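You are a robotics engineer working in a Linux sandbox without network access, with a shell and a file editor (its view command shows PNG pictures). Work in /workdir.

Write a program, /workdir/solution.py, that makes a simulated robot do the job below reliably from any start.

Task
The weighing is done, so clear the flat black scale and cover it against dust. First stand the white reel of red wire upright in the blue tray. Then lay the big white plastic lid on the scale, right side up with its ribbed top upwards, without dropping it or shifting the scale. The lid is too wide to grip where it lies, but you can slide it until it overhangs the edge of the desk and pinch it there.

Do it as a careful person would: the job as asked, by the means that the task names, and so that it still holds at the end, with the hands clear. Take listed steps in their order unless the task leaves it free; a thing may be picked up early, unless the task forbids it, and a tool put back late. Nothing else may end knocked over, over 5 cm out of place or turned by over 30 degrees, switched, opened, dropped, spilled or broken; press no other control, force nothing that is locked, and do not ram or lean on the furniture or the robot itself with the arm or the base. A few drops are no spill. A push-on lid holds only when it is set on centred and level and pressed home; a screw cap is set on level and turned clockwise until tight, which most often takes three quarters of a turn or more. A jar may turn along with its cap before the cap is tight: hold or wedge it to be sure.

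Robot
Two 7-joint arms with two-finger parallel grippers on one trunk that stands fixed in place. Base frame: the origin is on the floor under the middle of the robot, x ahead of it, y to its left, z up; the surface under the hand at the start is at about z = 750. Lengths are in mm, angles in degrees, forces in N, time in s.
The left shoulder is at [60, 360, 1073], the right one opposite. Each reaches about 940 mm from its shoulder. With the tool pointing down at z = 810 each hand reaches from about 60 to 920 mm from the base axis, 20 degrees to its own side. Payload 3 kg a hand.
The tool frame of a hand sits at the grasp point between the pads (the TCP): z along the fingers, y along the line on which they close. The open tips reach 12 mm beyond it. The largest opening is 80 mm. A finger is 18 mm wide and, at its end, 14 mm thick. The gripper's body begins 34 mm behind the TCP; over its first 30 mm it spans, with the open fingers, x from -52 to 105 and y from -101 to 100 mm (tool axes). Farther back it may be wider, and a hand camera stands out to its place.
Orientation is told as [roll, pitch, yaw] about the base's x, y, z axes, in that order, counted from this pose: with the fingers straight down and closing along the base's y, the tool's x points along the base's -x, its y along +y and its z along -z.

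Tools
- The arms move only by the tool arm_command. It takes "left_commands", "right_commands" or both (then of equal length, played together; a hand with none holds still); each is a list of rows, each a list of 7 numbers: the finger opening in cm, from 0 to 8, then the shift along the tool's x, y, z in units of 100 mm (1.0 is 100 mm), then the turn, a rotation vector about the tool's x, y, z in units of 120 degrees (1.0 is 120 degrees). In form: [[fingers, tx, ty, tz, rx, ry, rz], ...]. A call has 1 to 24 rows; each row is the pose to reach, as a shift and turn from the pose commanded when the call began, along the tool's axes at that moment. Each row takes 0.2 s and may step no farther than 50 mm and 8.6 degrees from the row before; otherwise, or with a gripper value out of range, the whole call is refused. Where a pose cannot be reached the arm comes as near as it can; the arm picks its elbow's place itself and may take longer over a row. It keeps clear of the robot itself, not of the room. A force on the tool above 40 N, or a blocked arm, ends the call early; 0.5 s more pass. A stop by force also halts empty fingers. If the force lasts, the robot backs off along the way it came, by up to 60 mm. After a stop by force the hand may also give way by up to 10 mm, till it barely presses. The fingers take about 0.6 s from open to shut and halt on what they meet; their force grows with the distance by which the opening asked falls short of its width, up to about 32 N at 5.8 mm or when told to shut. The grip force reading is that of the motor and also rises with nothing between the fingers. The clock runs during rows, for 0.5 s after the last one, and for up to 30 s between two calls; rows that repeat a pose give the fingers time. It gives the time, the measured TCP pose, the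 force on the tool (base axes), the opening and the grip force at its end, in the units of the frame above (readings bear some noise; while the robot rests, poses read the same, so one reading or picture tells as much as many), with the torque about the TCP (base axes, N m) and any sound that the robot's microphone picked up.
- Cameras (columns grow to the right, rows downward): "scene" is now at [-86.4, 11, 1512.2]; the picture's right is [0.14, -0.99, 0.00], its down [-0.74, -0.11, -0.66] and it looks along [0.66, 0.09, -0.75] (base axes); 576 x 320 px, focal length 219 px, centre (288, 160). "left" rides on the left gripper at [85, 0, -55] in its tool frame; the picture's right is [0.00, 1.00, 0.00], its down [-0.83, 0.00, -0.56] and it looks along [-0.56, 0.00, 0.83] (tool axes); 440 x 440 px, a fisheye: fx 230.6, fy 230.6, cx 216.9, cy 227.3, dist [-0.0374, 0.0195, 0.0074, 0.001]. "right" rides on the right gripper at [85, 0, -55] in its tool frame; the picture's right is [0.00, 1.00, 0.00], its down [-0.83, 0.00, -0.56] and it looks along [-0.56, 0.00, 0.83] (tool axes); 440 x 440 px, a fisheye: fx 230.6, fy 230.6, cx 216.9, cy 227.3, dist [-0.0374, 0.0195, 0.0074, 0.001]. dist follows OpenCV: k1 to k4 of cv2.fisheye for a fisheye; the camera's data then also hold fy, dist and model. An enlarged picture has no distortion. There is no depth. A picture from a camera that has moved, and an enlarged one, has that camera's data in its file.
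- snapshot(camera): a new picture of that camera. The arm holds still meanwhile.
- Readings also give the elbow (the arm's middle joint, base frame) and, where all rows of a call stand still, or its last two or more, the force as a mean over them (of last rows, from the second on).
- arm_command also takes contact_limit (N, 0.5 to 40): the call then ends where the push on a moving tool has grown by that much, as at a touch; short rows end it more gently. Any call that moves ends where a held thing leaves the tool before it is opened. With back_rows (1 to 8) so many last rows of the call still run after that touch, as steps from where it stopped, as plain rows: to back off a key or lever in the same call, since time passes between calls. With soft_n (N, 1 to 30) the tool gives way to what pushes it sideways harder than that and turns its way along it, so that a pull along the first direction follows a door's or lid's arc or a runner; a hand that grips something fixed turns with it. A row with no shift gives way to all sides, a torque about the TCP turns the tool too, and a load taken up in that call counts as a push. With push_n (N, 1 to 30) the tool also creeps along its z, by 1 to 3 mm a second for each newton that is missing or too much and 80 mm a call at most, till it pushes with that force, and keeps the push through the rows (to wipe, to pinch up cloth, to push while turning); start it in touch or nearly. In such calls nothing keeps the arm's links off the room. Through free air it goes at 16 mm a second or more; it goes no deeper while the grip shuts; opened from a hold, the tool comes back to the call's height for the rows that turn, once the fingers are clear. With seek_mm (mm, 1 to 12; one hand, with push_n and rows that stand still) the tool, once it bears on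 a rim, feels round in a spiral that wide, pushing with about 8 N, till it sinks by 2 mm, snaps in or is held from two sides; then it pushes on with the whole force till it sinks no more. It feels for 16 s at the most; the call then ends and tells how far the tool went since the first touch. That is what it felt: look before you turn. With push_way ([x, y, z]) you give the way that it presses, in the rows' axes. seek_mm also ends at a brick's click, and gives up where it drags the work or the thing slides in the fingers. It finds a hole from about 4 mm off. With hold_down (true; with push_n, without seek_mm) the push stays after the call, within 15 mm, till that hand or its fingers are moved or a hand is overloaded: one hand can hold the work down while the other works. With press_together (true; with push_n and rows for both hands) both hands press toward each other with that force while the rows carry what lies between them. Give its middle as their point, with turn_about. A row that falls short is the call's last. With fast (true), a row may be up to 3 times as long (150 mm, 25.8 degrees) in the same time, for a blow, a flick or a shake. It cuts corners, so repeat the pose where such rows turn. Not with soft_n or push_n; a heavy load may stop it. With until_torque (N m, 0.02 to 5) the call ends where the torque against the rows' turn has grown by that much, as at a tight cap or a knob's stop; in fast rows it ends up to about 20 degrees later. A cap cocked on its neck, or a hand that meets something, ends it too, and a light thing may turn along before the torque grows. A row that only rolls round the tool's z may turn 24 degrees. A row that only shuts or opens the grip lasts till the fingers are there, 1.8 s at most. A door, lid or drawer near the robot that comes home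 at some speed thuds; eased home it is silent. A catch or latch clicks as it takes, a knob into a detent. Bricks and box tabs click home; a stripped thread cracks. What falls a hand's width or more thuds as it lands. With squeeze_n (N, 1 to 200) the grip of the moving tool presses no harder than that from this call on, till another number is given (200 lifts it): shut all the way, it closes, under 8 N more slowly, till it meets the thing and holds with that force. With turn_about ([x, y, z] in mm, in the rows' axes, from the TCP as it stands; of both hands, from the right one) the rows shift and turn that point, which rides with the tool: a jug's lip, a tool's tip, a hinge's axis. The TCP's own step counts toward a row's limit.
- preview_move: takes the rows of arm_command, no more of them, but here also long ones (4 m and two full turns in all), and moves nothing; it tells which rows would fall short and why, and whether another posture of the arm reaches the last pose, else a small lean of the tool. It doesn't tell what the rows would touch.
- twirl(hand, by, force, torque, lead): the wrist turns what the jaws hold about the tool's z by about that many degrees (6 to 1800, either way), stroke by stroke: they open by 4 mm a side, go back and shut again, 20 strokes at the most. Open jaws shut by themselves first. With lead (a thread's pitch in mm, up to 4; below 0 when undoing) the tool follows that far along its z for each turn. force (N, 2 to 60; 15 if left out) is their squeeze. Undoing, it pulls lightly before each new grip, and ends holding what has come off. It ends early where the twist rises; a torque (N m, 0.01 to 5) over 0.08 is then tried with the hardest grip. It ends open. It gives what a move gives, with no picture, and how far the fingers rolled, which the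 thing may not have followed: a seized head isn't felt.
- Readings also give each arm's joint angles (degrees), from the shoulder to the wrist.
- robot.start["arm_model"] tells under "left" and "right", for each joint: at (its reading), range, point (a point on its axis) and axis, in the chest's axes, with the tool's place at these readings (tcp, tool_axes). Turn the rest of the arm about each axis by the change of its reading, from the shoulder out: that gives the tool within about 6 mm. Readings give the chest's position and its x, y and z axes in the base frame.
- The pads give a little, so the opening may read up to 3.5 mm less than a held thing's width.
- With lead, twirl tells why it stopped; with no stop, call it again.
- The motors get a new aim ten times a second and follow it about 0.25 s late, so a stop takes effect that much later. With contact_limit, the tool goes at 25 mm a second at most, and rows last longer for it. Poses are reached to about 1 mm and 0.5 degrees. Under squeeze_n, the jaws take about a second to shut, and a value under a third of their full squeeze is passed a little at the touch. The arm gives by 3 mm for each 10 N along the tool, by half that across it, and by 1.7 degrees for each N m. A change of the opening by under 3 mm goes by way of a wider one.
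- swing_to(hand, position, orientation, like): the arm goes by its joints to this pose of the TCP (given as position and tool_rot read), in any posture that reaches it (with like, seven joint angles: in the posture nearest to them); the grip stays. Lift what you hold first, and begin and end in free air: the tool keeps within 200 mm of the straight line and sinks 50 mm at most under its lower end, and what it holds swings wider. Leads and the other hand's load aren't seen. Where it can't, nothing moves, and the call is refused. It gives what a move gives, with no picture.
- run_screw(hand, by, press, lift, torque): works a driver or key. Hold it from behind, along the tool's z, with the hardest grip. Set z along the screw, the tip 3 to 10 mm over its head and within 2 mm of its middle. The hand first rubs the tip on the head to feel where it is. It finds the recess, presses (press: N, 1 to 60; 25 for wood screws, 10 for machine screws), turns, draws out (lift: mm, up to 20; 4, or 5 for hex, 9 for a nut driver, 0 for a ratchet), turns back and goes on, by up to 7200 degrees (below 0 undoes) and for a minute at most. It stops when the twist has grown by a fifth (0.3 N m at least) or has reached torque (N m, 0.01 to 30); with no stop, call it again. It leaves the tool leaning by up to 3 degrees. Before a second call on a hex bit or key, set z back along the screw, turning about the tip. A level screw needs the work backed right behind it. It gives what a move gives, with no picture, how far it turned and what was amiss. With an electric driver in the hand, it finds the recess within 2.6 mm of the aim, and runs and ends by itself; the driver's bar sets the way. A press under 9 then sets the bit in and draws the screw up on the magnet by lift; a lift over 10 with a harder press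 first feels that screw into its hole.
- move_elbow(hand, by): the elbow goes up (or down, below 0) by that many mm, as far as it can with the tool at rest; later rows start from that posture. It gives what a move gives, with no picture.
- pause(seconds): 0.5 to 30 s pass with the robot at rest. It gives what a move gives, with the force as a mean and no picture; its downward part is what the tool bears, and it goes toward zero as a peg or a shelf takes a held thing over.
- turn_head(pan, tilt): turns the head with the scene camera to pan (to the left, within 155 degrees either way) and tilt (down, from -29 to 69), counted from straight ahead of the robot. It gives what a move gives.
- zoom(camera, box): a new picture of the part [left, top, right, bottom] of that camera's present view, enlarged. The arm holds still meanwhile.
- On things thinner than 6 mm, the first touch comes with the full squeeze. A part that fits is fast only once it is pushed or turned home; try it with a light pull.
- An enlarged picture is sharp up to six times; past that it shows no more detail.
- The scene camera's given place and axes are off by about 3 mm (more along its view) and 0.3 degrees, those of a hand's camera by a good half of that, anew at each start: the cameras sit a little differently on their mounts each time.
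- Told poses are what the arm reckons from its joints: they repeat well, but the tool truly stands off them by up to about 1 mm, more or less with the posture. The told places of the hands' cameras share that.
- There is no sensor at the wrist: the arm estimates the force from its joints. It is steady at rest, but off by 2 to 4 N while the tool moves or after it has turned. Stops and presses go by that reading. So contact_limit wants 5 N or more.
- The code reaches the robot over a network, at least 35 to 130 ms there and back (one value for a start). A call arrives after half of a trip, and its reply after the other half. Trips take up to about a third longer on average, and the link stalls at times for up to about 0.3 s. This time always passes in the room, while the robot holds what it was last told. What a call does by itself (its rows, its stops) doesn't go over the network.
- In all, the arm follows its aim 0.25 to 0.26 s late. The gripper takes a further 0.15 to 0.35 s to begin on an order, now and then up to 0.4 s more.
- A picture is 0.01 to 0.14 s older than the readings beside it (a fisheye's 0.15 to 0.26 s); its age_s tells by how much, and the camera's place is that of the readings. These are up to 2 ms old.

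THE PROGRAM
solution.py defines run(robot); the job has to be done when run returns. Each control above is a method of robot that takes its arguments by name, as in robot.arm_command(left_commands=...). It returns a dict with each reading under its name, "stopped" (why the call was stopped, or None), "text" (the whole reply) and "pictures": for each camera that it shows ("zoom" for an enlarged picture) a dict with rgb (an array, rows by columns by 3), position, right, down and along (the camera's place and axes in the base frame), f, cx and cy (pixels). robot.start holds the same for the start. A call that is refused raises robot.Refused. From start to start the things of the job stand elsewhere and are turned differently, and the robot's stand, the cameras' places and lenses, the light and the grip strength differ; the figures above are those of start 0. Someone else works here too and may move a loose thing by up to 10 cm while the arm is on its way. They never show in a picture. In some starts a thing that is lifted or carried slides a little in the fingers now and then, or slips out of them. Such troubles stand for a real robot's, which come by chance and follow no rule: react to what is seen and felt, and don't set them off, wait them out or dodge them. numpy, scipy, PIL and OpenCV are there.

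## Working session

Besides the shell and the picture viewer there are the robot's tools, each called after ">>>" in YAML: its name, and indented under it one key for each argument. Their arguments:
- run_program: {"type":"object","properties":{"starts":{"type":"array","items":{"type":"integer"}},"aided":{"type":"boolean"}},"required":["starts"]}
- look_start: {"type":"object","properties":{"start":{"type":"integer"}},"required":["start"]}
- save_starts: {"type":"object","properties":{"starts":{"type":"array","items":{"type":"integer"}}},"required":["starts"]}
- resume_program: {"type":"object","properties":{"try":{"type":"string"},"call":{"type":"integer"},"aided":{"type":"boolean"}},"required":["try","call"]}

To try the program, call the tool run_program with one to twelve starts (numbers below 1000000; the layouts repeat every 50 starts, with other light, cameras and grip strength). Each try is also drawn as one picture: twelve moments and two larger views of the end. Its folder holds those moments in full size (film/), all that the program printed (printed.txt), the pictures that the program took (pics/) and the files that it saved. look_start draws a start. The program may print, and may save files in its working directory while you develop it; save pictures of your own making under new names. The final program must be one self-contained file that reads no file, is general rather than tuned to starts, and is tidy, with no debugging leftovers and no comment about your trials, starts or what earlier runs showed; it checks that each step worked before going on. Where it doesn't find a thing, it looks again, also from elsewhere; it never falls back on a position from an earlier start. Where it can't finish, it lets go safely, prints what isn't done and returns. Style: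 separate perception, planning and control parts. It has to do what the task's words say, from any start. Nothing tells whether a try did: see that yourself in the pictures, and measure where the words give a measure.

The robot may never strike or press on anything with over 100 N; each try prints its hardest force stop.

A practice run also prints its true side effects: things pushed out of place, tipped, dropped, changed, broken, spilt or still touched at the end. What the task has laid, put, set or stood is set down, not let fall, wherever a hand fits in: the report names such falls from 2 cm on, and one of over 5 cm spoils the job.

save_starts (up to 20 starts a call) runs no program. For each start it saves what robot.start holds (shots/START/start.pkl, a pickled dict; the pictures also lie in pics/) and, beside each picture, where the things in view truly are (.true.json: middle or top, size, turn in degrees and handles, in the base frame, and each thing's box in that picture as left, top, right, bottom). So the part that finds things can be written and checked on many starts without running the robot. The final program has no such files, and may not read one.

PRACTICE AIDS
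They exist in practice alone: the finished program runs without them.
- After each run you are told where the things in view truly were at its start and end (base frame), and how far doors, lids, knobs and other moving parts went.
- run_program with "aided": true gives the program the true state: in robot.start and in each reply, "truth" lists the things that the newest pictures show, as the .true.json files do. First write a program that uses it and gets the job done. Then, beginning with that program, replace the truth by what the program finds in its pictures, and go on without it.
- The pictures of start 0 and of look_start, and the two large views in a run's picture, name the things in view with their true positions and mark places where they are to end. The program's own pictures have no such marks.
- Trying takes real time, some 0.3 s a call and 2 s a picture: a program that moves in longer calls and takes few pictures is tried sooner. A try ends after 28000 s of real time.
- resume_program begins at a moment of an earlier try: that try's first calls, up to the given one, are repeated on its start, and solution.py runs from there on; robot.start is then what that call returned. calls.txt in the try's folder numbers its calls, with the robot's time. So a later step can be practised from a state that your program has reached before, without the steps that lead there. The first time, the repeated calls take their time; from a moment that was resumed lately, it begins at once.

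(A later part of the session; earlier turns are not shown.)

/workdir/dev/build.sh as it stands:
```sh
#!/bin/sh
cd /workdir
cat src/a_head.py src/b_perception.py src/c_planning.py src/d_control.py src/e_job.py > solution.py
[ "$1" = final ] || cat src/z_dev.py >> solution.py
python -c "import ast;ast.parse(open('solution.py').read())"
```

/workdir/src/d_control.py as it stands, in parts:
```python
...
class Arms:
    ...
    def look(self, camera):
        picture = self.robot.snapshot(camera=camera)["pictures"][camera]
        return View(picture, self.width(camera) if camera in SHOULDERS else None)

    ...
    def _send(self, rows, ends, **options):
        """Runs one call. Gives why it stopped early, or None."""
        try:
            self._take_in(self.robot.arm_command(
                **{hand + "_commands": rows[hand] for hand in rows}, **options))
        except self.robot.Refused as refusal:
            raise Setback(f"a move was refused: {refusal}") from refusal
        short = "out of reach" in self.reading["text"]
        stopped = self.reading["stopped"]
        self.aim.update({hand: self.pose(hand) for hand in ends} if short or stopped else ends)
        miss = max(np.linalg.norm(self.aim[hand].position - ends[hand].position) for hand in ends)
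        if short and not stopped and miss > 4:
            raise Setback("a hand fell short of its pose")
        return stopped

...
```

>>> run_program:
  starts: [30,31,32,33,34,35,36,37,38,39]
  aided: false

```text
start 30: the program ran to its end; ended at 221 s after 119 calls; force stops 0; side effects: none; picture: runs/046_start30/film.png
truly, at the start (base frame, mm): red wire reel middle [560.0, 152.0, 791.0], turned -90.0 degrees; blue board tray top [840.0, -100.0, 752.0], turned -90.0 degrees; box lid middle [546.0, -257.0, 762.0], turned -82.0 degrees; parts scale middle [560.0, 170.0, 759.0], turned 180.0 degrees; parts scale tare button middle [505.0, 256.0, 769.0], slid to -0.0 (shut 0.0, open 2.0); pliers middle [693.0, 418.0, 758.0], turned -84.0 degrees; bench supply current limit knob middle [896.0, 245.0, 812.0], turned to 135.0 degrees (shut 0.0, open 270.0); bench supply voltage knob middle [896.0, 196.0, 812.0], turned to 0.0 degrees (shut 0.0, open 270.0); cross screwdriver middle [845.0, 380.0, 765.0], turned -86.0 degrees; blue board tray middle [840.0, -100.0, 761.0], turned -90.0 degrees; kit tester function knob middle [921.0, 329.0, 808.0], turned to 0.0 degrees (shut 0.0, open 270.0); black supply lead middle [887.0, 122.0, 752.0]
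truly, at the end (base frame, mm): red wire reel middle [840.0, -102.0, 775.0], turned -117.0 degrees; blue board tray top [840.0, -100.0, 752.0], turned -90.0 degrees; box lid middle [562.0, 145.0, 764.0], turned -90.0 degrees; blue board tray middle [840.0, -100.0, 761.0], turned -90.0 degrees; supply lead plug middle [770.0, 65.0, 753.0], turned -90.0 degrees; driver power lead middle [971.0, -108.0, 752.0]; number 4 gate lead middle [973.0, -110.0, 752.0]; number 2 gate lead middle [983.0, -109.0, 753.0]; number 3 gate lead middle [988.0, -104.0, 753.0]; number 1 gate lead middle [992.0, -100.0, 752.0]; 4A gate lead plug middle [997.0, -202.0, 753.0], turned -110.0 degrees; red plug middle [1006.0, -63.0, 753.0], turned 122.0 degrees; green plug middle [941.0, -310.0, 753.0], turned -53.0 degrees; 2A gate lead plug middle [1013.0, -178.0, 753.0], turned 52.0 degrees; driver board middle [990.0, -255.0, 760.0], turned 91.0 degrees; 3A gate lead plug middle [1010.0, -197.0, 753.0], turned -133.0 degrees
truly, parts that move: parts scale tare button slides from 0 (shut) to 2 (open) mm: -0 at the start, -0 to 0.1 on the way, 0.1 at the end; bench supply current limit knob turns from 0 (shut) to 270 (open) degrees: 135 at the start, 135 to 135 on the way, 135 at the end; bench supply voltage knob turns from 0 (shut) to 270 (open) degrees: 0 at the start, 0 to 0 on the way, 0 at the end; kit tester function knob turns from 0 (shut) to 270 (open) degrees: 0 at the start, 0 to 0 on the way, 0 at the end; bench supply power button slides from 0 (shut) to 2 (open) mm: -0 at the start, -0 to -0 on the way, -0 at the end
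Done: the reel stands in the tray and the lid covers the scale.

start 31: the program ran to its end; ended at 213 s after 116 calls; force stops 0; side effects: none; picture: runs/046_start31/film.png
truly, at the start (base frame, mm): red wire reel middle [510.0, 202.0, 791.0], turned -90.0 degrees; blue board tray top [790.0, -50.0, 752.0], turned -90.0 degrees; box lid middle [533.0, -165.0, 762.0], turned -103.0 degrees; parts scale middle [510.0, 220.0, 759.0], turned 180.0 degrees; parts scale tare button middle [455.0, 306.0, 769.0], slid to -0.0 (shut 0.0, open 2.0); pliers middle [643.0, 468.0, 758.0], turned -84.0 degrees; bench supply current limit knob middle [846.0, 295.0, 812.0], turned to 135.0 degrees (shut 0.0, open 270.0); cross screwdriver middle [795.0, 430.0, 765.0], turned -86.0 degrees; bench supply voltage knob middle [846.0, 246.0, 812.0], turned to 0.0 degrees (shut 0.0, open 270.0); kit tester function knob middle [871.0, 379.0, 808.0], turned to 0.0 degrees (shut 0.0, open 270.0); practice board middle [710.0, 610.0, 753.0], turned -82.0 degrees; blue board tray middle [790.0, -50.0, 761.0], turned -90.0 degrees; black supply lead middle [837.0, 172.0, 752.0]; red supply lead middle [844.0, 166.0, 752.0]; bench supply middle [923.0, 270.0, 815.0], turned -90.0 degrees; driver board middle [940.0, -205.0, 760.0], turned 91.0 degrees
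truly, at the end (base frame, mm): red wire reel middle [794.0, -50.0, 775.0], turned -120.0 degrees; blue board tray top [790.0, -50.0, 752.0], turned -90.0 degrees; box lid middle [508.0, 190.0, 764.0], turned -90.0 degrees; blue board tray middle [790.0, -50.0, 761.0], turned -90.0 degrees; supply lead plug middle [720.0, 115.0, 753.0], turned -90.0 degrees; driver power lead middle [921.0, -58.0, 752.0]; number 4 gate lead middle [923.0, -60.0, 752.0]; number 2 gate lead middle [933.0, -59.0, 753.0]; number 3 gate lead middle [938.0, -54.0, 753.0]; number 1 gate lead middle [942.0, -50.0, 752.0]; 4A gate lead plug middle [947.0, -152.0, 753.0], turned -110.0 degrees; green plug middle [891.0, -260.0, 753.0], turned -53.0 degrees; red plug middle [956.0, -13.0, 753.0], turned 122.0 degrees; 2A gate lead plug middle [963.0, -128.0, 753.0], turned 52.0 degrees; driver board middle [940.0, -205.0, 760.0], turned 91.0 degrees; 3A gate lead plug middle [960.0, -147.0, 753.0], turned -133.0 degrees
truly, parts that move: parts scale tare button slides from 0 (shut) to 2 (open) mm: -0 at the start, -0 to 0.1 on the way, 0.1 at the end; bench supply current limit knob turns from 0 (shut) to 270 (open) degrees: 135 at the start, 135 to 135 on the way, 135 at the end; bench supply voltage knob turns from 0 (shut) to 270 (open) degrees: 0 at the start, 0 to 0 on the way, 0 at the end; kit tester function knob turns from 0 (shut) to 270 (open) degrees: 0 at the start, 0 to 0 on the way, 0 at the end; bench supply power button slides from 0 (shut) to 2 (open) mm: -0 at the start, -0 to -0 on the way, -0 at the end; pulse rate knob turns from 0 (shut) to 270 (open) degrees: 0 at the start, 0 to 0 on the way, 0 at the end; pulse box power button slides from 0 (shut) to 2 (open) mm: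 -0 at the start, -0 to -0 on the way, -0 at the end
Done: the reel stands in the tray and the lid covers the scale.

start 32: the program ran to its end; ended at 209 s after 115 calls; force stops 0; side effects: none; picture: runs/046_start32/film.png
truly, at the start (base frame, mm): red wire reel middle [560.0, 202.0, 791.0], turned -90.0 degrees; blue board tray top [840.0, -50.0, 752.0], turned -90.0 degrees; box lid middle [517.0, -164.0, 762.0], turned -86.0 degrees; parts scale middle [560.0, 220.0, 759.0], turned -180.0 degrees; parts scale tare button middle [505.0, 306.0, 769.0], slid to -0.0 (shut 0.0, open 2.0); blue board tray middle [840.0, -50.0, 761.0], turned -90.0 degrees; pliers middle [693.0, 468.0, 758.0], turned -84.0 degrees
truly, at the end (base frame, mm): red wire reel middle [838.0, -46.0, 775.0], turned -116.0 degrees; blue board tray top [840.0, -50.0, 752.0], turned -90.0 degrees; box lid middle [557.0, 187.0, 764.0], turned -90.0 degrees; blue board tray middle [840.0, -50.0, 761.0], turned -90.0 degrees; supply lead plug middle [770.0, 115.0, 753.0], turned -90.0 degrees; driver power lead middle [971.0, -58.0, 752.0]; number 4 gate lead middle [973.0, -60.0, 752.0]; number 2 gate lead middle [983.0, -59.0, 753.0]; number 3 gate lead middle [988.0, -54.0, 753.0]; number 1 gate lead middle [992.0, -50.0, 752.0]; 4A gate lead plug middle [997.0, -152.0, 753.0], turned -110.0 degrees; red plug middle [1006.0, -13.0, 753.0], turned 122.0 degrees; green plug middle [941.0, -260.0, 753.0], turned -53.0 degrees; 2A gate lead plug middle [1013.0, -127.0, 753.0], turned 52.0 degrees; 3A gate lead plug middle [1010.0, -147.0, 753.0], turned -133.0 degrees; driver board middle [990.0, -205.0, 760.0], turned 92.0 degrees
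truly, parts that move: parts scale tare button slides from 0 (shut) to 2 (open) mm: -0 at the start, -0 to 0.1 on the way, 0.1 at the end; bench supply voltage knob turns from 0 (shut) to 270 (open) degrees: 0 at the start, 0 to 0 on the way, 0 at the end; bench supply current limit knob turns from 0 (shut) to 270 (open) degrees: 135 at the start, 135 to 135 on the way, 135 at the end; bench supply power button slides from 0 (shut) to 2 (open) mm: -0 at the start, -0 to -0 on the way, -0 at the end; kit tester function knob turns from 0 (shut) to 270 (open) degrees: 0 at the start, 0 to 0 on the way, 0 at the end
Done: the reel stands in the tray and the lid covers the scale.

start 33: the program ran to its end; ended at 212 s after 116 calls; force stops 0; side effects: none; picture: runs/046_start33/film.png
truly, at the start (base frame, mm): red wire reel middle [510.0, 252.0, 791.0], turned -90.0 degrees; blue board tray top [790.0, 0.0, 752.0], turned -90.0 degrees; box lid middle [527.0, -107.0, 762.0], turned 86.0 degrees; parts scale middle [510.0, 270.0, 759.0], turned -180.0 degrees; parts scale tare button middle [455.0, 356.0, 769.0], slid to -0.0 (shut 0.0, open 2.0); supply lead plug middle [720.0, 165.0, 753.0], turned -90.0 degrees; bench supply voltage knob middle [846.0, 296.0, 812.0], turned to 0.0 degrees (shut 0.0, open 270.0); bench supply current limit knob middle [846.0, 345.0, 812.0], turned to 135.0 degrees (shut 0.0, open 270.0); pliers middle [643.0, 518.0, 758.0], turned -84.0 degrees; blue board tray middle [790.0, 0.0, 761.0], turned -90.0 degrees; black supply lead middle [837.0, 222.0, 752.0]; red supply lead middle [844.0, 216.0, 752.0]; kit tester function knob middle [871.0, 429.0, 808.0], turned to 0.0 degrees (shut 0.0, open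 270.0); cross screwdriver middle [795.0, 480.0, 765.0], turned -86.0 degrees; bench supply middle [922.0, 320.0, 815.0], turned -90.0 degrees; driver board middle [940.0, -155.0, 760.0], turned 92.0 degrees
truly, at the end (base frame, mm): red wire reel middle [791.0, 2.0, 775.0], turned -117.0 degrees; blue board tray top [790.0, 0.0, 752.0], turned -90.0 degrees; box lid middle [510.0, 245.0, 764.0], turned 90.0 degrees; blue board tray middle [790.0, 0.0, 761.0], turned -90.0 degrees; supply lead plug middle [720.0, 165.0, 753.0], turned -90.0 degrees; driver power lead middle [921.0, -8.0, 752.0]; number 4 gate lead middle [923.0, -10.0, 752.0]; number 2 gate lead middle [933.0, -9.0, 753.0]; number 3 gate lead middle [938.0, -4.0, 753.0]; number 1 gate lead middle [942.0, 0.0, 752.0]; 4A gate lead plug middle [947.0, -102.0, 753.0], turned -110.0 degrees; green plug middle [891.0, -210.0, 753.0], turned -53.0 degrees; driver board middle [940.0, -155.0, 760.0], turned 92.0 degrees; 2A gate lead plug middle [963.0, -77.0, 753.0], turned 52.0 degrees; red plug middle [956.0, 37.0, 753.0], turned 122.0 degrees; 3A gate lead plug middle [960.0, -97.0, 753.0], turned -133.0 degrees
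truly, parts that move: parts scale tare button slides from 0 (shut) to 2 (open) mm: -0 at the start, -0 to 0.2 on the way, 0.2 at the end; bench supply voltage knob turns from 0 (shut) to 270 (open) degrees: 0 at the start, 0 to 0 on the way, 0 at the end; bench supply current limit knob turns from 0 (shut) to 270 (open) degrees: 135 at the start, 135 to 135 on the way, 135 at the end; kit tester function knob turns from 0 (shut) to 270 (open) degrees: 0 at the start, 0 to 0 on the way, 0 at the end; bench supply power button slides from 0 (shut) to 2 (open) mm: -0 at the start, -0 to -0 on the way, -0 at the end
Done: the reel stands in the tray and the lid covers the scale.

start 34: the program ran to its end; ended at 271 s after 150 calls; force stops 1, the hardest at 41 N; side effects: none; picture: runs/046_start34/film.png
truly, at the start (base frame, mm): red wire reel middle [610.0, 252.0, 791.0], turned -90.0 degrees; blue board tray top [890.0, 0.0, 752.0], turned -90.0 degrees; box lid middle [561.0, -196.0, 760.0], turned 91.0 degrees; parts scale middle [610.0, 270.0, 759.0], turned -180.0 degrees; parts scale tare button middle [555.0, 356.0, 769.0], slid to -0.0 (shut 0.0, open 2.0)
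truly, at the end (base frame, mm): red wire reel middle [880.0, -3.0, 775.0], turned -116.0 degrees; blue board tray top [890.0, 0.0, 752.0], turned -90.0 degrees; box lid middle [604.0, 239.0, 764.0], turned 90.0 degrees; blue board tray middle [890.0, 0.0, 761.0], turned -90.0 degrees; supply lead plug middle [820.0, 165.0, 753.0], turned -90.0 degrees; driver power lead middle [1021.0, -8.0, 752.0]; number 4 gate lead middle [1023.0, -10.0, 752.0]; number 2 gate lead middle [1033.0, -9.0, 753.0]; number 3 gate lead middle [1038.0, -4.0, 753.0]; number 1 gate lead middle [1042.0, 0.0, 752.0]; 4A gate lead plug middle [1047.0, -102.0, 753.0], turned -110.0 degrees; green plug middle [991.0, -210.0, 753.0], turned -53.0 degrees; driver board middle [1040.0, -155.0, 760.0], turned 92.0 degrees; 2A gate lead plug middle [1063.0, -77.0, 753.0], turned 52.0 degrees; 3A gate lead plug middle [1060.0, -97.0, 753.0], turned -133.0 degrees; red plug middle [1056.0, 37.0, 753.0], turned 122.0 degrees
truly, parts that move: parts scale tare button slides from 0 (shut) to 2 (open) mm: -0 at the start, -0 to 0.2 on the way, 0.2 at the end; bench supply voltage knob turns from 0 (shut) to 270 (open) degrees: 0 at the start, 0 to 0 on the way, 0 at the end; bench supply current limit knob turns from 0 (shut) to 270 (open) degrees: 135 at the start, 135 to 135 on the way, 135 at the end; kit tester function knob turns from 0 (shut) to 270 (open) degrees: 0 at the start, 0 to 0 on the way, 0 at the end; bench supply power button slides from 0 (shut) to 2 (open) mm: -0 at the start, -0 to -0 on the way, -0 at the end
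Setback: stopped in row 8 (right hand): the force on the tool passed its limit at 41 N (the readings are from after the stop); the commanded pose is now the measured one.
Done: the reel stands in the tray and the lid covers the scale.

start 35: the program ran to its end; ended at 213 s after 116 calls; force stops 0; side effects: none; picture: runs/046_start35/film.png
truly, at the start (base frame, mm): red wire reel middle [510.0, 202.0, 791.0], turned -90.0 degrees; blue board tray top [790.0, -50.0, 752.0], turned -90.0 degrees; box lid middle [514.0, -200.0, 762.0], turned 87.0 degrees; parts scale middle [510.0, 220.0, 759.0], turned 180.0 degrees; parts scale tare button middle [455.0, 306.0, 769.0], slid to -0.0 (shut 0.0, open 2.0); pliers middle [643.0, 468.0, 758.0], turned -84.0 degrees; bench supply current limit knob middle [846.0, 295.0, 812.0], turned to 135.0 degrees (shut 0.0, open 270.0); bench supply voltage knob middle [846.0, 246.0, 812.0], turned to 0.0 degrees (shut 0.0, open 270.0); blue board tray middle [790.0, -50.0, 761.0], turned -90.0 degrees; cross screwdriver middle [795.0, 430.0, 765.0], turned -86.0 degrees; kit tester function knob middle [871.0, 379.0, 808.0], turned to 0.0 degrees (shut 0.0, open 270.0); black supply lead middle [837.0, 172.0, 752.0]; red supply lead middle [844.0, 166.0, 752.0]
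truly, at the end (base frame, mm): red wire reel middle [791.0, -50.0, 775.0], turned -119.0 degrees; blue board tray top [790.0, -50.0, 752.0], turned -90.0 degrees; box lid middle [510.0, 194.0, 764.0], turned 90.0 degrees; blue board tray middle [790.0, -50.0, 761.0], turned -90.0 degrees; supply lead plug middle [720.0, 115.0, 753.0], turned -90.0 degrees; driver power lead middle [921.0, -58.0, 752.0]; number 4 gate lead middle [923.0, -60.0, 752.0]; number 2 gate lead middle [933.0, -59.0, 753.0]; number 3 gate lead middle [938.0, -54.0, 753.0]; number 1 gate lead middle [942.0, -50.0, 752.0]; 4A gate lead plug middle [947.0, -152.0, 753.0], turned -110.0 degrees; green plug middle [891.0, -260.0, 753.0], turned -53.0 degrees; red plug middle [956.0, -13.0, 753.0], turned 122.0 degrees; 2A gate lead plug middle [963.0, -128.0, 753.0], turned 52.0 degrees; driver board middle [940.0, -205.0, 760.0], turned 91.0 degrees; 3A gate lead plug middle [960.0, -147.0, 753.0], turned -133.0 degrees
truly, parts that move: parts scale tare button slides from 0 (shut) to 2 (open) mm: -0 at the start, -0 to 0.2 on the way, 0.2 at the end; bench supply current limit knob turns from 0 (shut) to 270 (open) degrees: 135 at the start, 135 to 135 on the way, 135 at the end; bench supply voltage knob turns from 0 (shut) to 270 (open) degrees: 0 at the start, 0 to 0 on the way, 0 at the end; kit tester function knob turns from 0 (shut) to 270 (open) degrees: 0 at the start, 0 to 0 on the way, 0 at the end; bench supply power button slides from 0 (shut) to 2 (open) mm: -0 at the start, -0 to -0 on the way, -0 at the end; pulse rate knob turns from 0 (shut) to 270 (open) degrees: 0 at the start, 0 to 0 on the way, 0 at the end
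Done: the reel stands in the tray and the lid covers the scale.

start 36: the program ran to its end; ended at 215 s after 115 calls; force stops 0; side effects: none; picture: runs/046_start36/film.png
truly, at the start (base frame, mm): red wire reel middle [510.0, 152.0, 791.0], turned -90.0 degrees; blue board tray top [790.0, -100.0, 752.0], turned -90.0 degrees; box lid middle [503.0, -210.0, 762.0], turned 67.0 degrees; parts scale middle [510.0, 170.0, 759.0], turned 180.0 degrees; parts scale tare button middle [455.0, 256.0, 769.0], slid to -0.0 (shut 0.0, open 2.0); pliers middle [643.0, 418.0, 758.0], turned -84.0 degrees; bench supply current limit knob middle [846.0, 245.0, 812.0], turned to 135.0 degrees (shut 0.0, open 270.0); bench supply voltage knob middle [846.0, 196.0, 812.0], turned to 0.0 degrees (shut 0.0, open 270.0); cross screwdriver middle [795.0, 380.0, 765.0], turned -86.0 degrees; kit tester function knob middle [871.0, 329.0, 808.0], turned to 0.0 degrees (shut 0.0, open 270.0); blue board tray middle [790.0, -100.0, 761.0], turned -90.0 degrees; bench supply middle [923.0, 220.0, 815.0], turned -90.0 degrees; black supply lead middle [837.0, 122.0, 752.0]; practice board middle [710.0, 560.0, 753.0], turned -82.0 degrees; red supply lead middle [844.0, 116.0, 752.0]; kit tester middle [940.0, 380.0, 800.0], turned -90.0 degrees
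truly, at the end (base frame, mm): red wire reel middle [787.0, -102.0, 775.0], turned -119.0 degrees; blue board tray top [790.0, -100.0, 752.0], turned -90.0 degrees; box lid middle [510.0, 143.0, 764.0], turned 90.0 degrees; blue board tray middle [790.0, -100.0, 761.0], turned -90.0 degrees; supply lead plug middle [720.0, 65.0, 753.0], turned -90.0 degrees; driver power lead middle [921.0, -108.0, 752.0]; number 4 gate lead middle [923.0, -110.0, 752.0]; number 2 gate lead middle [933.0, -109.0, 753.0]; number 3 gate lead middle [938.0, -104.0, 753.0]; number 1 gate lead middle [942.0, -100.0, 752.0]; 4A gate lead plug middle [947.0, -202.0, 753.0], turned -110.0 degrees; green plug middle [891.0, -310.0, 753.0], turned -53.0 degrees; red plug middle [956.0, -63.0, 753.0], turned 122.0 degrees; 2A gate lead plug middle [963.0, -178.0, 753.0], turned 52.0 degrees; driver board middle [940.0, -255.0, 760.0], turned 91.0 degrees; 3A gate lead plug middle [960.0, -197.0, 753.0], turned -133.0 degrees
truly, parts that move: parts scale tare button slides from 0 (shut) to 2 (open) mm: -0 at the start, -0 to 0.1 on the way, 0.1 at the end; bench supply current limit knob turns from 0 (shut) to 270 (open) degrees: 135 at the start, 135 to 135 on the way, 135 at the end; bench supply voltage knob turns from 0 (shut) to 270 (open) degrees: 0 at the start, 0 to 0 on the way, 0 at the end; kit tester function knob turns from 0 (shut) to 270 (open) degrees: 0 at the start, 0 to 0 on the way, 0 at the end; bench supply power button slides from 0 (shut) to 2 (open) mm: -0 at the start, -0 to -0 on the way, -0 at the end
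Done: the reel stands in the tray and the lid covers the scale.

start 37: the program ran to its end; ended at 217 s after 117 calls; force stops 0; side effects: none; picture: runs/046_start37/film.png
truly, at the start (base frame, mm): red wire reel middle [560.0, 252.0, 791.0], turned -90.0 degrees; blue board tray top [840.0, 0.0, 752.0], turned -90.0 degrees; box lid middle [569.0, -110.0, 762.0], turned -92.0 degrees; parts scale middle [560.0, 270.0, 759.0], turned -180.0 degrees; parts scale tare button middle [505.0, 356.0, 769.0], slid to -0.0 (shut 0.0, open 2.0); pliers middle [693.0, 518.0, 758.0], turned -84.0 degrees
truly, at the end (base frame, mm): red wire reel middle [840.0, 2.0, 775.0], turned -115.0 degrees; blue board tray top [840.0, 0.0, 752.0], turned -90.0 degrees; box lid middle [562.0, 244.0, 764.0], turned -90.0 degrees; blue board tray middle [840.0, 0.0, 761.0], turned -90.0 degrees; supply lead plug middle [770.0, 165.0, 753.0], turned -90.0 degrees; driver power lead middle [971.0, -8.0, 752.0]; number 4 gate lead middle [973.0, -10.0, 752.0]; number 2 gate lead middle [983.0, -9.0, 753.0]; number 3 gate lead middle [988.0, -4.0, 753.0]; number 1 gate lead middle [992.0, 0.0, 752.0]; 4A gate lead plug middle [997.0, -102.0, 753.0], turned -110.0 degrees; green plug middle [941.0, -210.0, 753.0], turned -53.0 degrees; red plug middle [1006.0, 37.0, 753.0], turned 122.0 degrees; driver board middle [990.0, -155.0, 760.0], turned 92.0 degrees; 2A gate lead plug middle [1013.0, -77.0, 753.0], turned 52.0 degrees; 3A gate lead plug middle [1010.0, -97.0, 753.0], turned -133.0 degrees
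truly, parts that move: parts scale tare button slides from 0 (shut) to 2 (open) mm: -0 at the start, -0 to 0.2 on the way, 0.2 at the end; bench supply voltage knob turns from 0 (shut) to 270 (open) degrees: 0 at the start, 0 to 0 on the way, 0 at the end; bench supply current limit knob turns from 0 (shut) to 270 (open) degrees: 135 at the start, 135 to 135 on the way, 135 at the end; bench supply power button slides from 0 (shut) to 2 (open) mm: -0 at the start, -0 to -0 on the way, -0 at the end; kit tester function knob turns from 0 (shut) to 270 (open) degrees: 0 at the start, 0 to 0 on the way, 0 at the end
Done: the reel stands in the tray and the lid covers the scale.

start 38: the program ran to its end; ended at 221 s after 119 calls; force stops 0; side effects: none; picture: runs/046_start38/film.png
truly, at the start (base frame, mm): red wire reel middle [610.0, 152.0, 791.0], turned -90.0 degrees; blue board tray top [890.0, -100.0, 752.0], turned -90.0 degrees; box lid middle [590.0, -297.0, 762.0], turned 92.0 degrees; parts scale middle [610.0, 170.0, 759.0], turned 180.0 degrees; parts scale tare button middle [555.0, 256.0, 769.0], slid to -0.0 (shut 0.0, open 2.0); pliers middle [743.0, 418.0, 758.0], turned -84.0 degrees; blue board tray middle [890.0, -100.0, 761.0], turned -90.0 degrees
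truly, at the end (base frame, mm): red wire reel middle [892.0, -97.0, 775.0], turned -119.0 degrees; blue board tray top [890.0, -100.0, 752.0], turned -90.0 degrees; box lid middle [605.0, 141.0, 764.0], turned 90.0 degrees; blue board tray middle [890.0, -100.0, 761.0], turned -90.0 degrees; supply lead plug middle [820.0, 65.0, 753.0], turned -90.0 degrees; driver power lead middle [1021.0, -108.0, 752.0]; number 4 gate lead middle [1023.0, -110.0, 752.0]; number 2 gate lead middle [1033.0, -109.0, 753.0]; number 3 gate lead middle [1038.0, -104.0, 753.0]; number 1 gate lead middle [1042.0, -100.0, 752.0]; 4A gate lead plug middle [1047.0, -203.0, 753.0], turned -110.0 degrees; red plug middle [1056.0, -63.0, 753.0], turned 122.0 degrees; 2A gate lead plug middle [1063.0, -178.0, 753.0], turned 52.0 degrees; 3A gate lead plug middle [1060.0, -197.0, 753.0], turned -133.0 degrees; green plug middle [991.0, -310.0, 753.0], turned -53.0 degrees; driver board middle [1040.0, -255.0, 760.0], turned 91.0 degrees
truly, parts that move: parts scale tare button slides from 0 (shut) to 2 (open) mm: -0 at the start, -0 to 0.1 on the way, 0.1 at the end; bench supply voltage knob turns from 0 (shut) to 270 (open) degrees: 0 at the start, 0 to 0 on the way, 0 at the end; bench supply current limit knob turns from 0 (shut) to 270 (open) degrees: 135 at the start, 135 to 135 on the way, 135 at the end; bench supply power button slides from 0 (shut) to 2 (open) mm: -0 at the start, -0 to -0 on the way, -0 at the end; kit tester function knob turns from 0 (shut) to 270 (open) degrees: 0 at the start, 0 to 0 on the way, 0 at the end; pulse rate knob turns from 0 (shut) to 270 (open) degrees: 0 at the start, 0 to 0 on the way, 0 at the end
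Done: the reel stands in the tray and the lid covers the scale.

start 39: the program ran to its end; ended at 247 s after 136 calls; force stops 0; side effects: none; picture: runs/046_start39/film.png
truly, at the start (base frame, mm): red wire reel middle [510.0, 202.0, 791.0], turned -90.0 degrees; blue board tray top [790.0, -50.0, 752.0], turned -90.0 degrees; box lid middle [516.0, -165.0, 762.0], turned 169.0 degrees; parts scale middle [510.0, 220.0, 759.0], turned 180.0 degrees; parts scale tare button middle [455.0, 306.0, 769.0], slid to -0.0 (shut 0.0, open 2.0); pliers middle [643.0, 468.0, 758.0], turned -84.0 degrees; bench supply voltage knob middle [846.0, 246.0, 812.0], turned to 0.0 degrees (shut 0.0, open 270.0); bench supply current limit knob middle [846.0, 295.0, 812.0], turned to 135.0 degrees (shut 0.0, open 270.0); blue board tray middle [790.0, -50.0, 761.0], turned -90.0 degrees
truly, at the end (base frame, mm): red wire reel middle [790.0, -49.0, 775.0], turned -119.0 degrees; blue board tray top [790.0, -50.0, 752.0], turned -90.0 degrees; box lid middle [507.0, 190.0, 764.0], turned 90.0 degrees; blue board tray middle [790.0, -50.0, 761.0], turned -90.0 degrees; supply lead plug middle [720.0, 115.0, 753.0], turned -90.0 degrees; driver power lead middle [921.0, -58.0, 752.0]; number 4 gate lead middle [923.0, -60.0, 752.0]; number 2 gate lead middle [933.0, -59.0, 753.0]; number 3 gate lead middle [938.0, -54.0, 753.0]; number 1 gate lead middle [942.0, -50.0, 752.0]; 4A gate lead plug middle [947.0, -152.0, 753.0], turned -110.0 degrees; green plug middle [891.0, -260.0, 753.0], turned -53.0 degrees; red plug middle [956.0, -13.0, 753.0], turned 122.0 degrees; driver board middle [940.0, -205.0, 760.0], turned 91.0 degrees; 2A gate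 lead plug middle [963.0, -128.0, 753.0], turned 52.0 degrees; 3A gate lead plug middle [960.0, -147.0, 753.0], turned -133.0 degrees
truly, parts that move: parts scale tare button slides from 0 (shut) to 2 (open) mm: -0 at the start, -0 to 0.1 on the way, 0.1 at the end; bench supply voltage knob turns from 0 (shut) to 270 (open) degrees: 0 at the start, 0 to 0 on the way, 0 at the end; bench supply current limit knob turns from 0 (shut) to 270 (open) degrees: 135 at the start, 135 to 135 on the way, 135 at the end; bench supply power button slides from 0 (shut) to 2 (open) mm: -0 at the start, -0 to -0 on the way, -0 at the end; kit tester function knob turns from 0 (shut) to 270 (open) degrees: 0 at the start, 0 to 0 on the way, 0 at the end
Done: the reel stands in the tray and the lid covers the scale.
```

View /workdir/runs/046_start34/film.png

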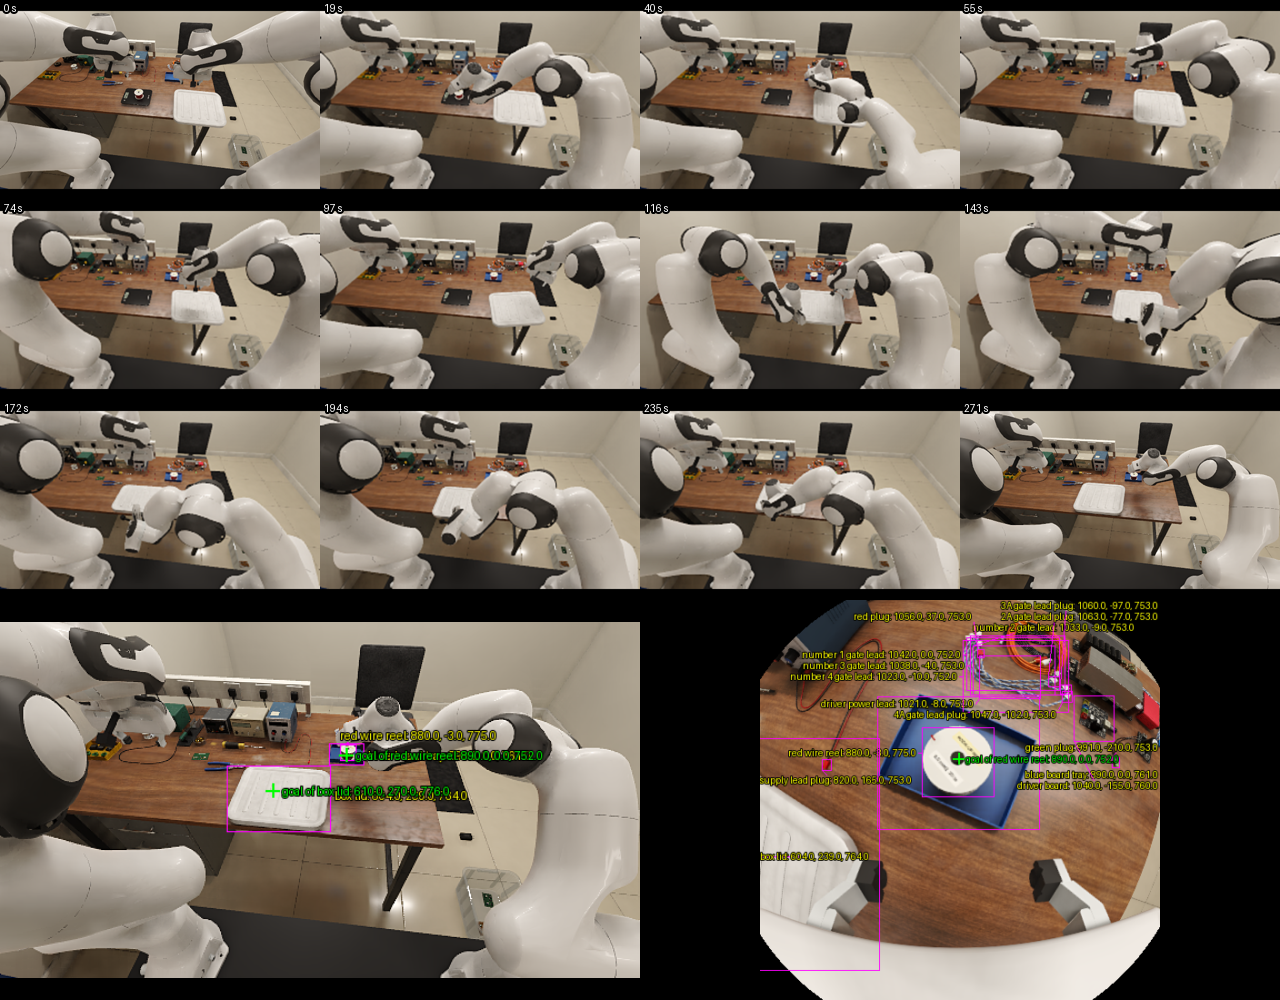

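```bash
cd /workdir; ls runs/046_start34 runs/046_start34/film; ls runs/046_start34/pics | grep png | tr '\n' ' '; echo; awk '{printf "%s %s %s | ", $1,$2,$4}' runs/046_start34/calls.txt | sed 's/arm_command/a/g; s/snapshot/S/g'
```

```text
runs/046_start34:
calls.txt
film
film.png
pics
printed.txt
solution.py

runs/046_start34/film:
00_0s.png
01_19s.png
02_40s.png
03_55s.png
04_74s.png
05_97s.png
06_116s.png
07_143s.png
08_172s.png
09_194s.png
10_235s.png
11_271s.png
000_left.png 000_right.png 000_scene.png 002_right.png 003_left.png 006_right.png 007_left.png 011_right.png 015_right.png 017_right.png 020_right.png 023_right.png 026_right.png 028_right.png 035_right.png 036_right.png 042_right.png 045_left.png 050_left.png 051_right.png 058_right.png 060_left.png 064_left.png 065_right.png 067_left.png 068_right.png 076_right.png 079_left.png 082_left.png 084_right.png 086_left.png 087_right.png 096_right.png 098_left.png 104_left.png 108_left.png 118_left.png 122_left.png 125_left.png 143_left.png 152_right.png 165_right.png 176_right.png 179_right.png 180_right.png 
1 1.6 a | 2 1.7 S | 3 5.5 S | 4 8.6 a | 5 8.7 S | 6 9.9 S | 7 12.8 a | 8 17.6 swing_to | 9 17.8 S | 10 18.7 a | 11 19.9 a | 12 20.0 S | 13 21.4 a | 14 21.5 S | 15 25.0 a | 16 25.2 S | 17 27.1 a | 18 28.5 a | 19 28.7 S | 20 31.2 a | 21 31.3 S | 22 34.6 a | 23 34.7 S | 24 40.4 a | 25 42.2 a | 26 45.2 a | 27 46.2 a | 28 46.4 S | 29 46.6 S | 30 47.6 a | 31 49.5 a | 32 54.6 swing_to | 33 56.8 a | 34 57.0 S | 35 60.0 a | 36 60.1 S | 37 62.2 a | 38 63.9 a | 39 68.1 a | 40 68.2 S | 41 68.3 S | 42 69.5 a | 43 72.6 a | 44 74.2 a | 45 75.3 a | 46 77.4 a | 47 77.5 S | 48 78.7 a | 49 78.8 S | 50 82.2 a | 51 83.9 a | 52 84.0 S | 53 84.2 S | 54 86.4 a | 55 86.5 S | 56 86.6 S | 57 88.4 a | 58 90.4 a | 59 92.3 a | 60 96.5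 a | 61 98.9 a | 62 99.1 S | 63 102.0 a | 64 102.1 S | 65 105.6 a | 66 107.3 a | 67 107.4 S | 68 107.5 S | 69 109.6 a | 70 109.8 S | 71 109.9 S | 72 111.6 a | 73 116.3 a | 74 117.7 a | 75 119.5 a | 76 122.2 a | 77 124.6 a | 78 124.8 S | 79 125.9 a | 80 126.0 S | 81 128.9 a | 82 130.9 a | 83 135.2 swing_to | 84 139.7 a | 85 139.8 S | 86 141.5 a | 87 142.6 a | 88 142.7 S | 89 143.6 a | 90 147.0 a | 91 149.2 a | 92 154.9 a | 93 156.1 a | 94 158.3 a | 95 159.9 a | 96 161.0 a | 97 161.2 S | 98 162.3 a | 99 163.3 a | 100 163.4 S | 101 167.5 a | 102 170.1 a | 103 170.2 S | 104 172.1 a | 105 173.7 a | 106 175.3 a | 107 176.8 a | 108 178.1 a | 109 179.5 a | 110 180.9 a | 111 182.2 a | 112 183.3 a | 113 184.6 a | 114 185.9 a | 115 187.3 a | 116 188.6 a | 117 190.3 a | 118 191.4 a | 119 191.5 S | 120 193.8 a | 121 195.9 a | 122 198.7 a | 123 200.6 a | 124 205.5 swing_to | 125 207.5 a | 126 207.6 S | 127 210.0 a | 128 211.6 a | 129 213.7 a | 130 219.1 a | 131 224.6 a | 132 230.0 a | 133 234.6 a | 134 235.9 a | 135 237.7 a | 136 240.0 a | 137 240.1 S | 138 244.0 a | 139 245.6 a | 140 247.6 a | 141 253.1 a | 142 257.5 a | 143 258.8 a | 144 260.6 a | 145 264.5 a | 146 264.6 S | 147 265.7 a | 148 271.0 swing_to | 149 271.2 S | 150 271.3 S | 
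```

```bash
cd /workdir; dev/build.sh
```

```text
(no output)
```

>>> run_program:
  starts: [34]
  aided: true

```text
start 34: the program ran to its end; ended at 272 s after 148 calls; force stops 1, the hardest at 42 N; side effects: none; picture: runs/047_start34/film.png
truly, at the start (base frame, mm): red wire reel middle [610.0, 252.0, 791.0], turned -90.0 degrees; blue board tray top [890.0, 0.0, 752.0], turned -90.0 degrees; box lid middle [561.0, -196.0, 760.0], turned 91.0 degrees; parts scale middle [610.0, 270.0, 759.0], turned -180.0 degrees; parts scale tare button middle [555.0, 356.0, 769.0], slid to -0.0 (shut 0.0, open 2.0)
truly, at the end (base frame, mm): red wire reel middle [881.0, -5.0, 775.0], turned -115.0 degrees; blue board tray top [890.0, 0.0, 752.0], turned -90.0 degrees; box lid middle [605.0, 239.0, 764.0], turned 90.0 degrees; blue board tray middle [890.0, 0.0, 761.0], turned -90.0 degrees; supply lead plug middle [820.0, 165.0, 753.0], turned -90.0 degrees; driver power lead middle [1021.0, -8.0, 752.0]; number 4 gate lead middle [1023.0, -10.0, 752.0]; number 2 gate lead middle [1033.0, -9.0, 753.0]; number 3 gate lead middle [1038.0, -4.0, 753.0]; number 1 gate lead middle [1042.0, 0.0, 752.0]; 4A gate lead plug middle [1047.0, -102.0, 753.0], turned -110.0 degrees; green plug middle [991.0, -210.0, 753.0], turned -53.0 degrees; driver board middle [1040.0, -155.0, 760.0], turned 92.0 degrees; 2A gate lead plug middle [1063.0, -77.0, 753.0], turned 52.0 degrees; 3A gate lead plug middle [1060.0, -97.0, 753.0], turned -133.0 degrees; red plug middle [1056.0, 37.0, 753.0], turned 122.0 degrees
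truly, parts that move: parts scale tare button slides from 0 (shut) to 2 (open) mm: -0 at the start, -0 to 0.1 on the way, 0.1 at the end; bench supply voltage knob turns from 0 (shut) to 270 (open) degrees: 0 at the start, 0 to 0 on the way, 0 at the end; bench supply current limit knob turns from 0 (shut) to 270 (open) degrees: 135 at the start, 135 to 135 on the way, 135 at the end; kit tester function knob turns from 0 (shut) to 270 (open) degrees: 0 at the start, 0 to 0 on the way, 0 at the end; bench supply power button slides from 0 (shut) to 2 (open) mm: -0 at the start, -0 to -0 on the way, -0 at the end
! 56 shove_lid<slide_lid_out<cover_scale stopped in row 7 (right hand): the force on the tool passed its limit at 42 N (the readings are from after the 
Setback: stopped in row 7 (right hand): the force on the tool passed its limit at 42 N (the readings are from after the stop); the commanded pose is now the measured one.
Done: the reel stands in the tray and the lid covers the scale.
```

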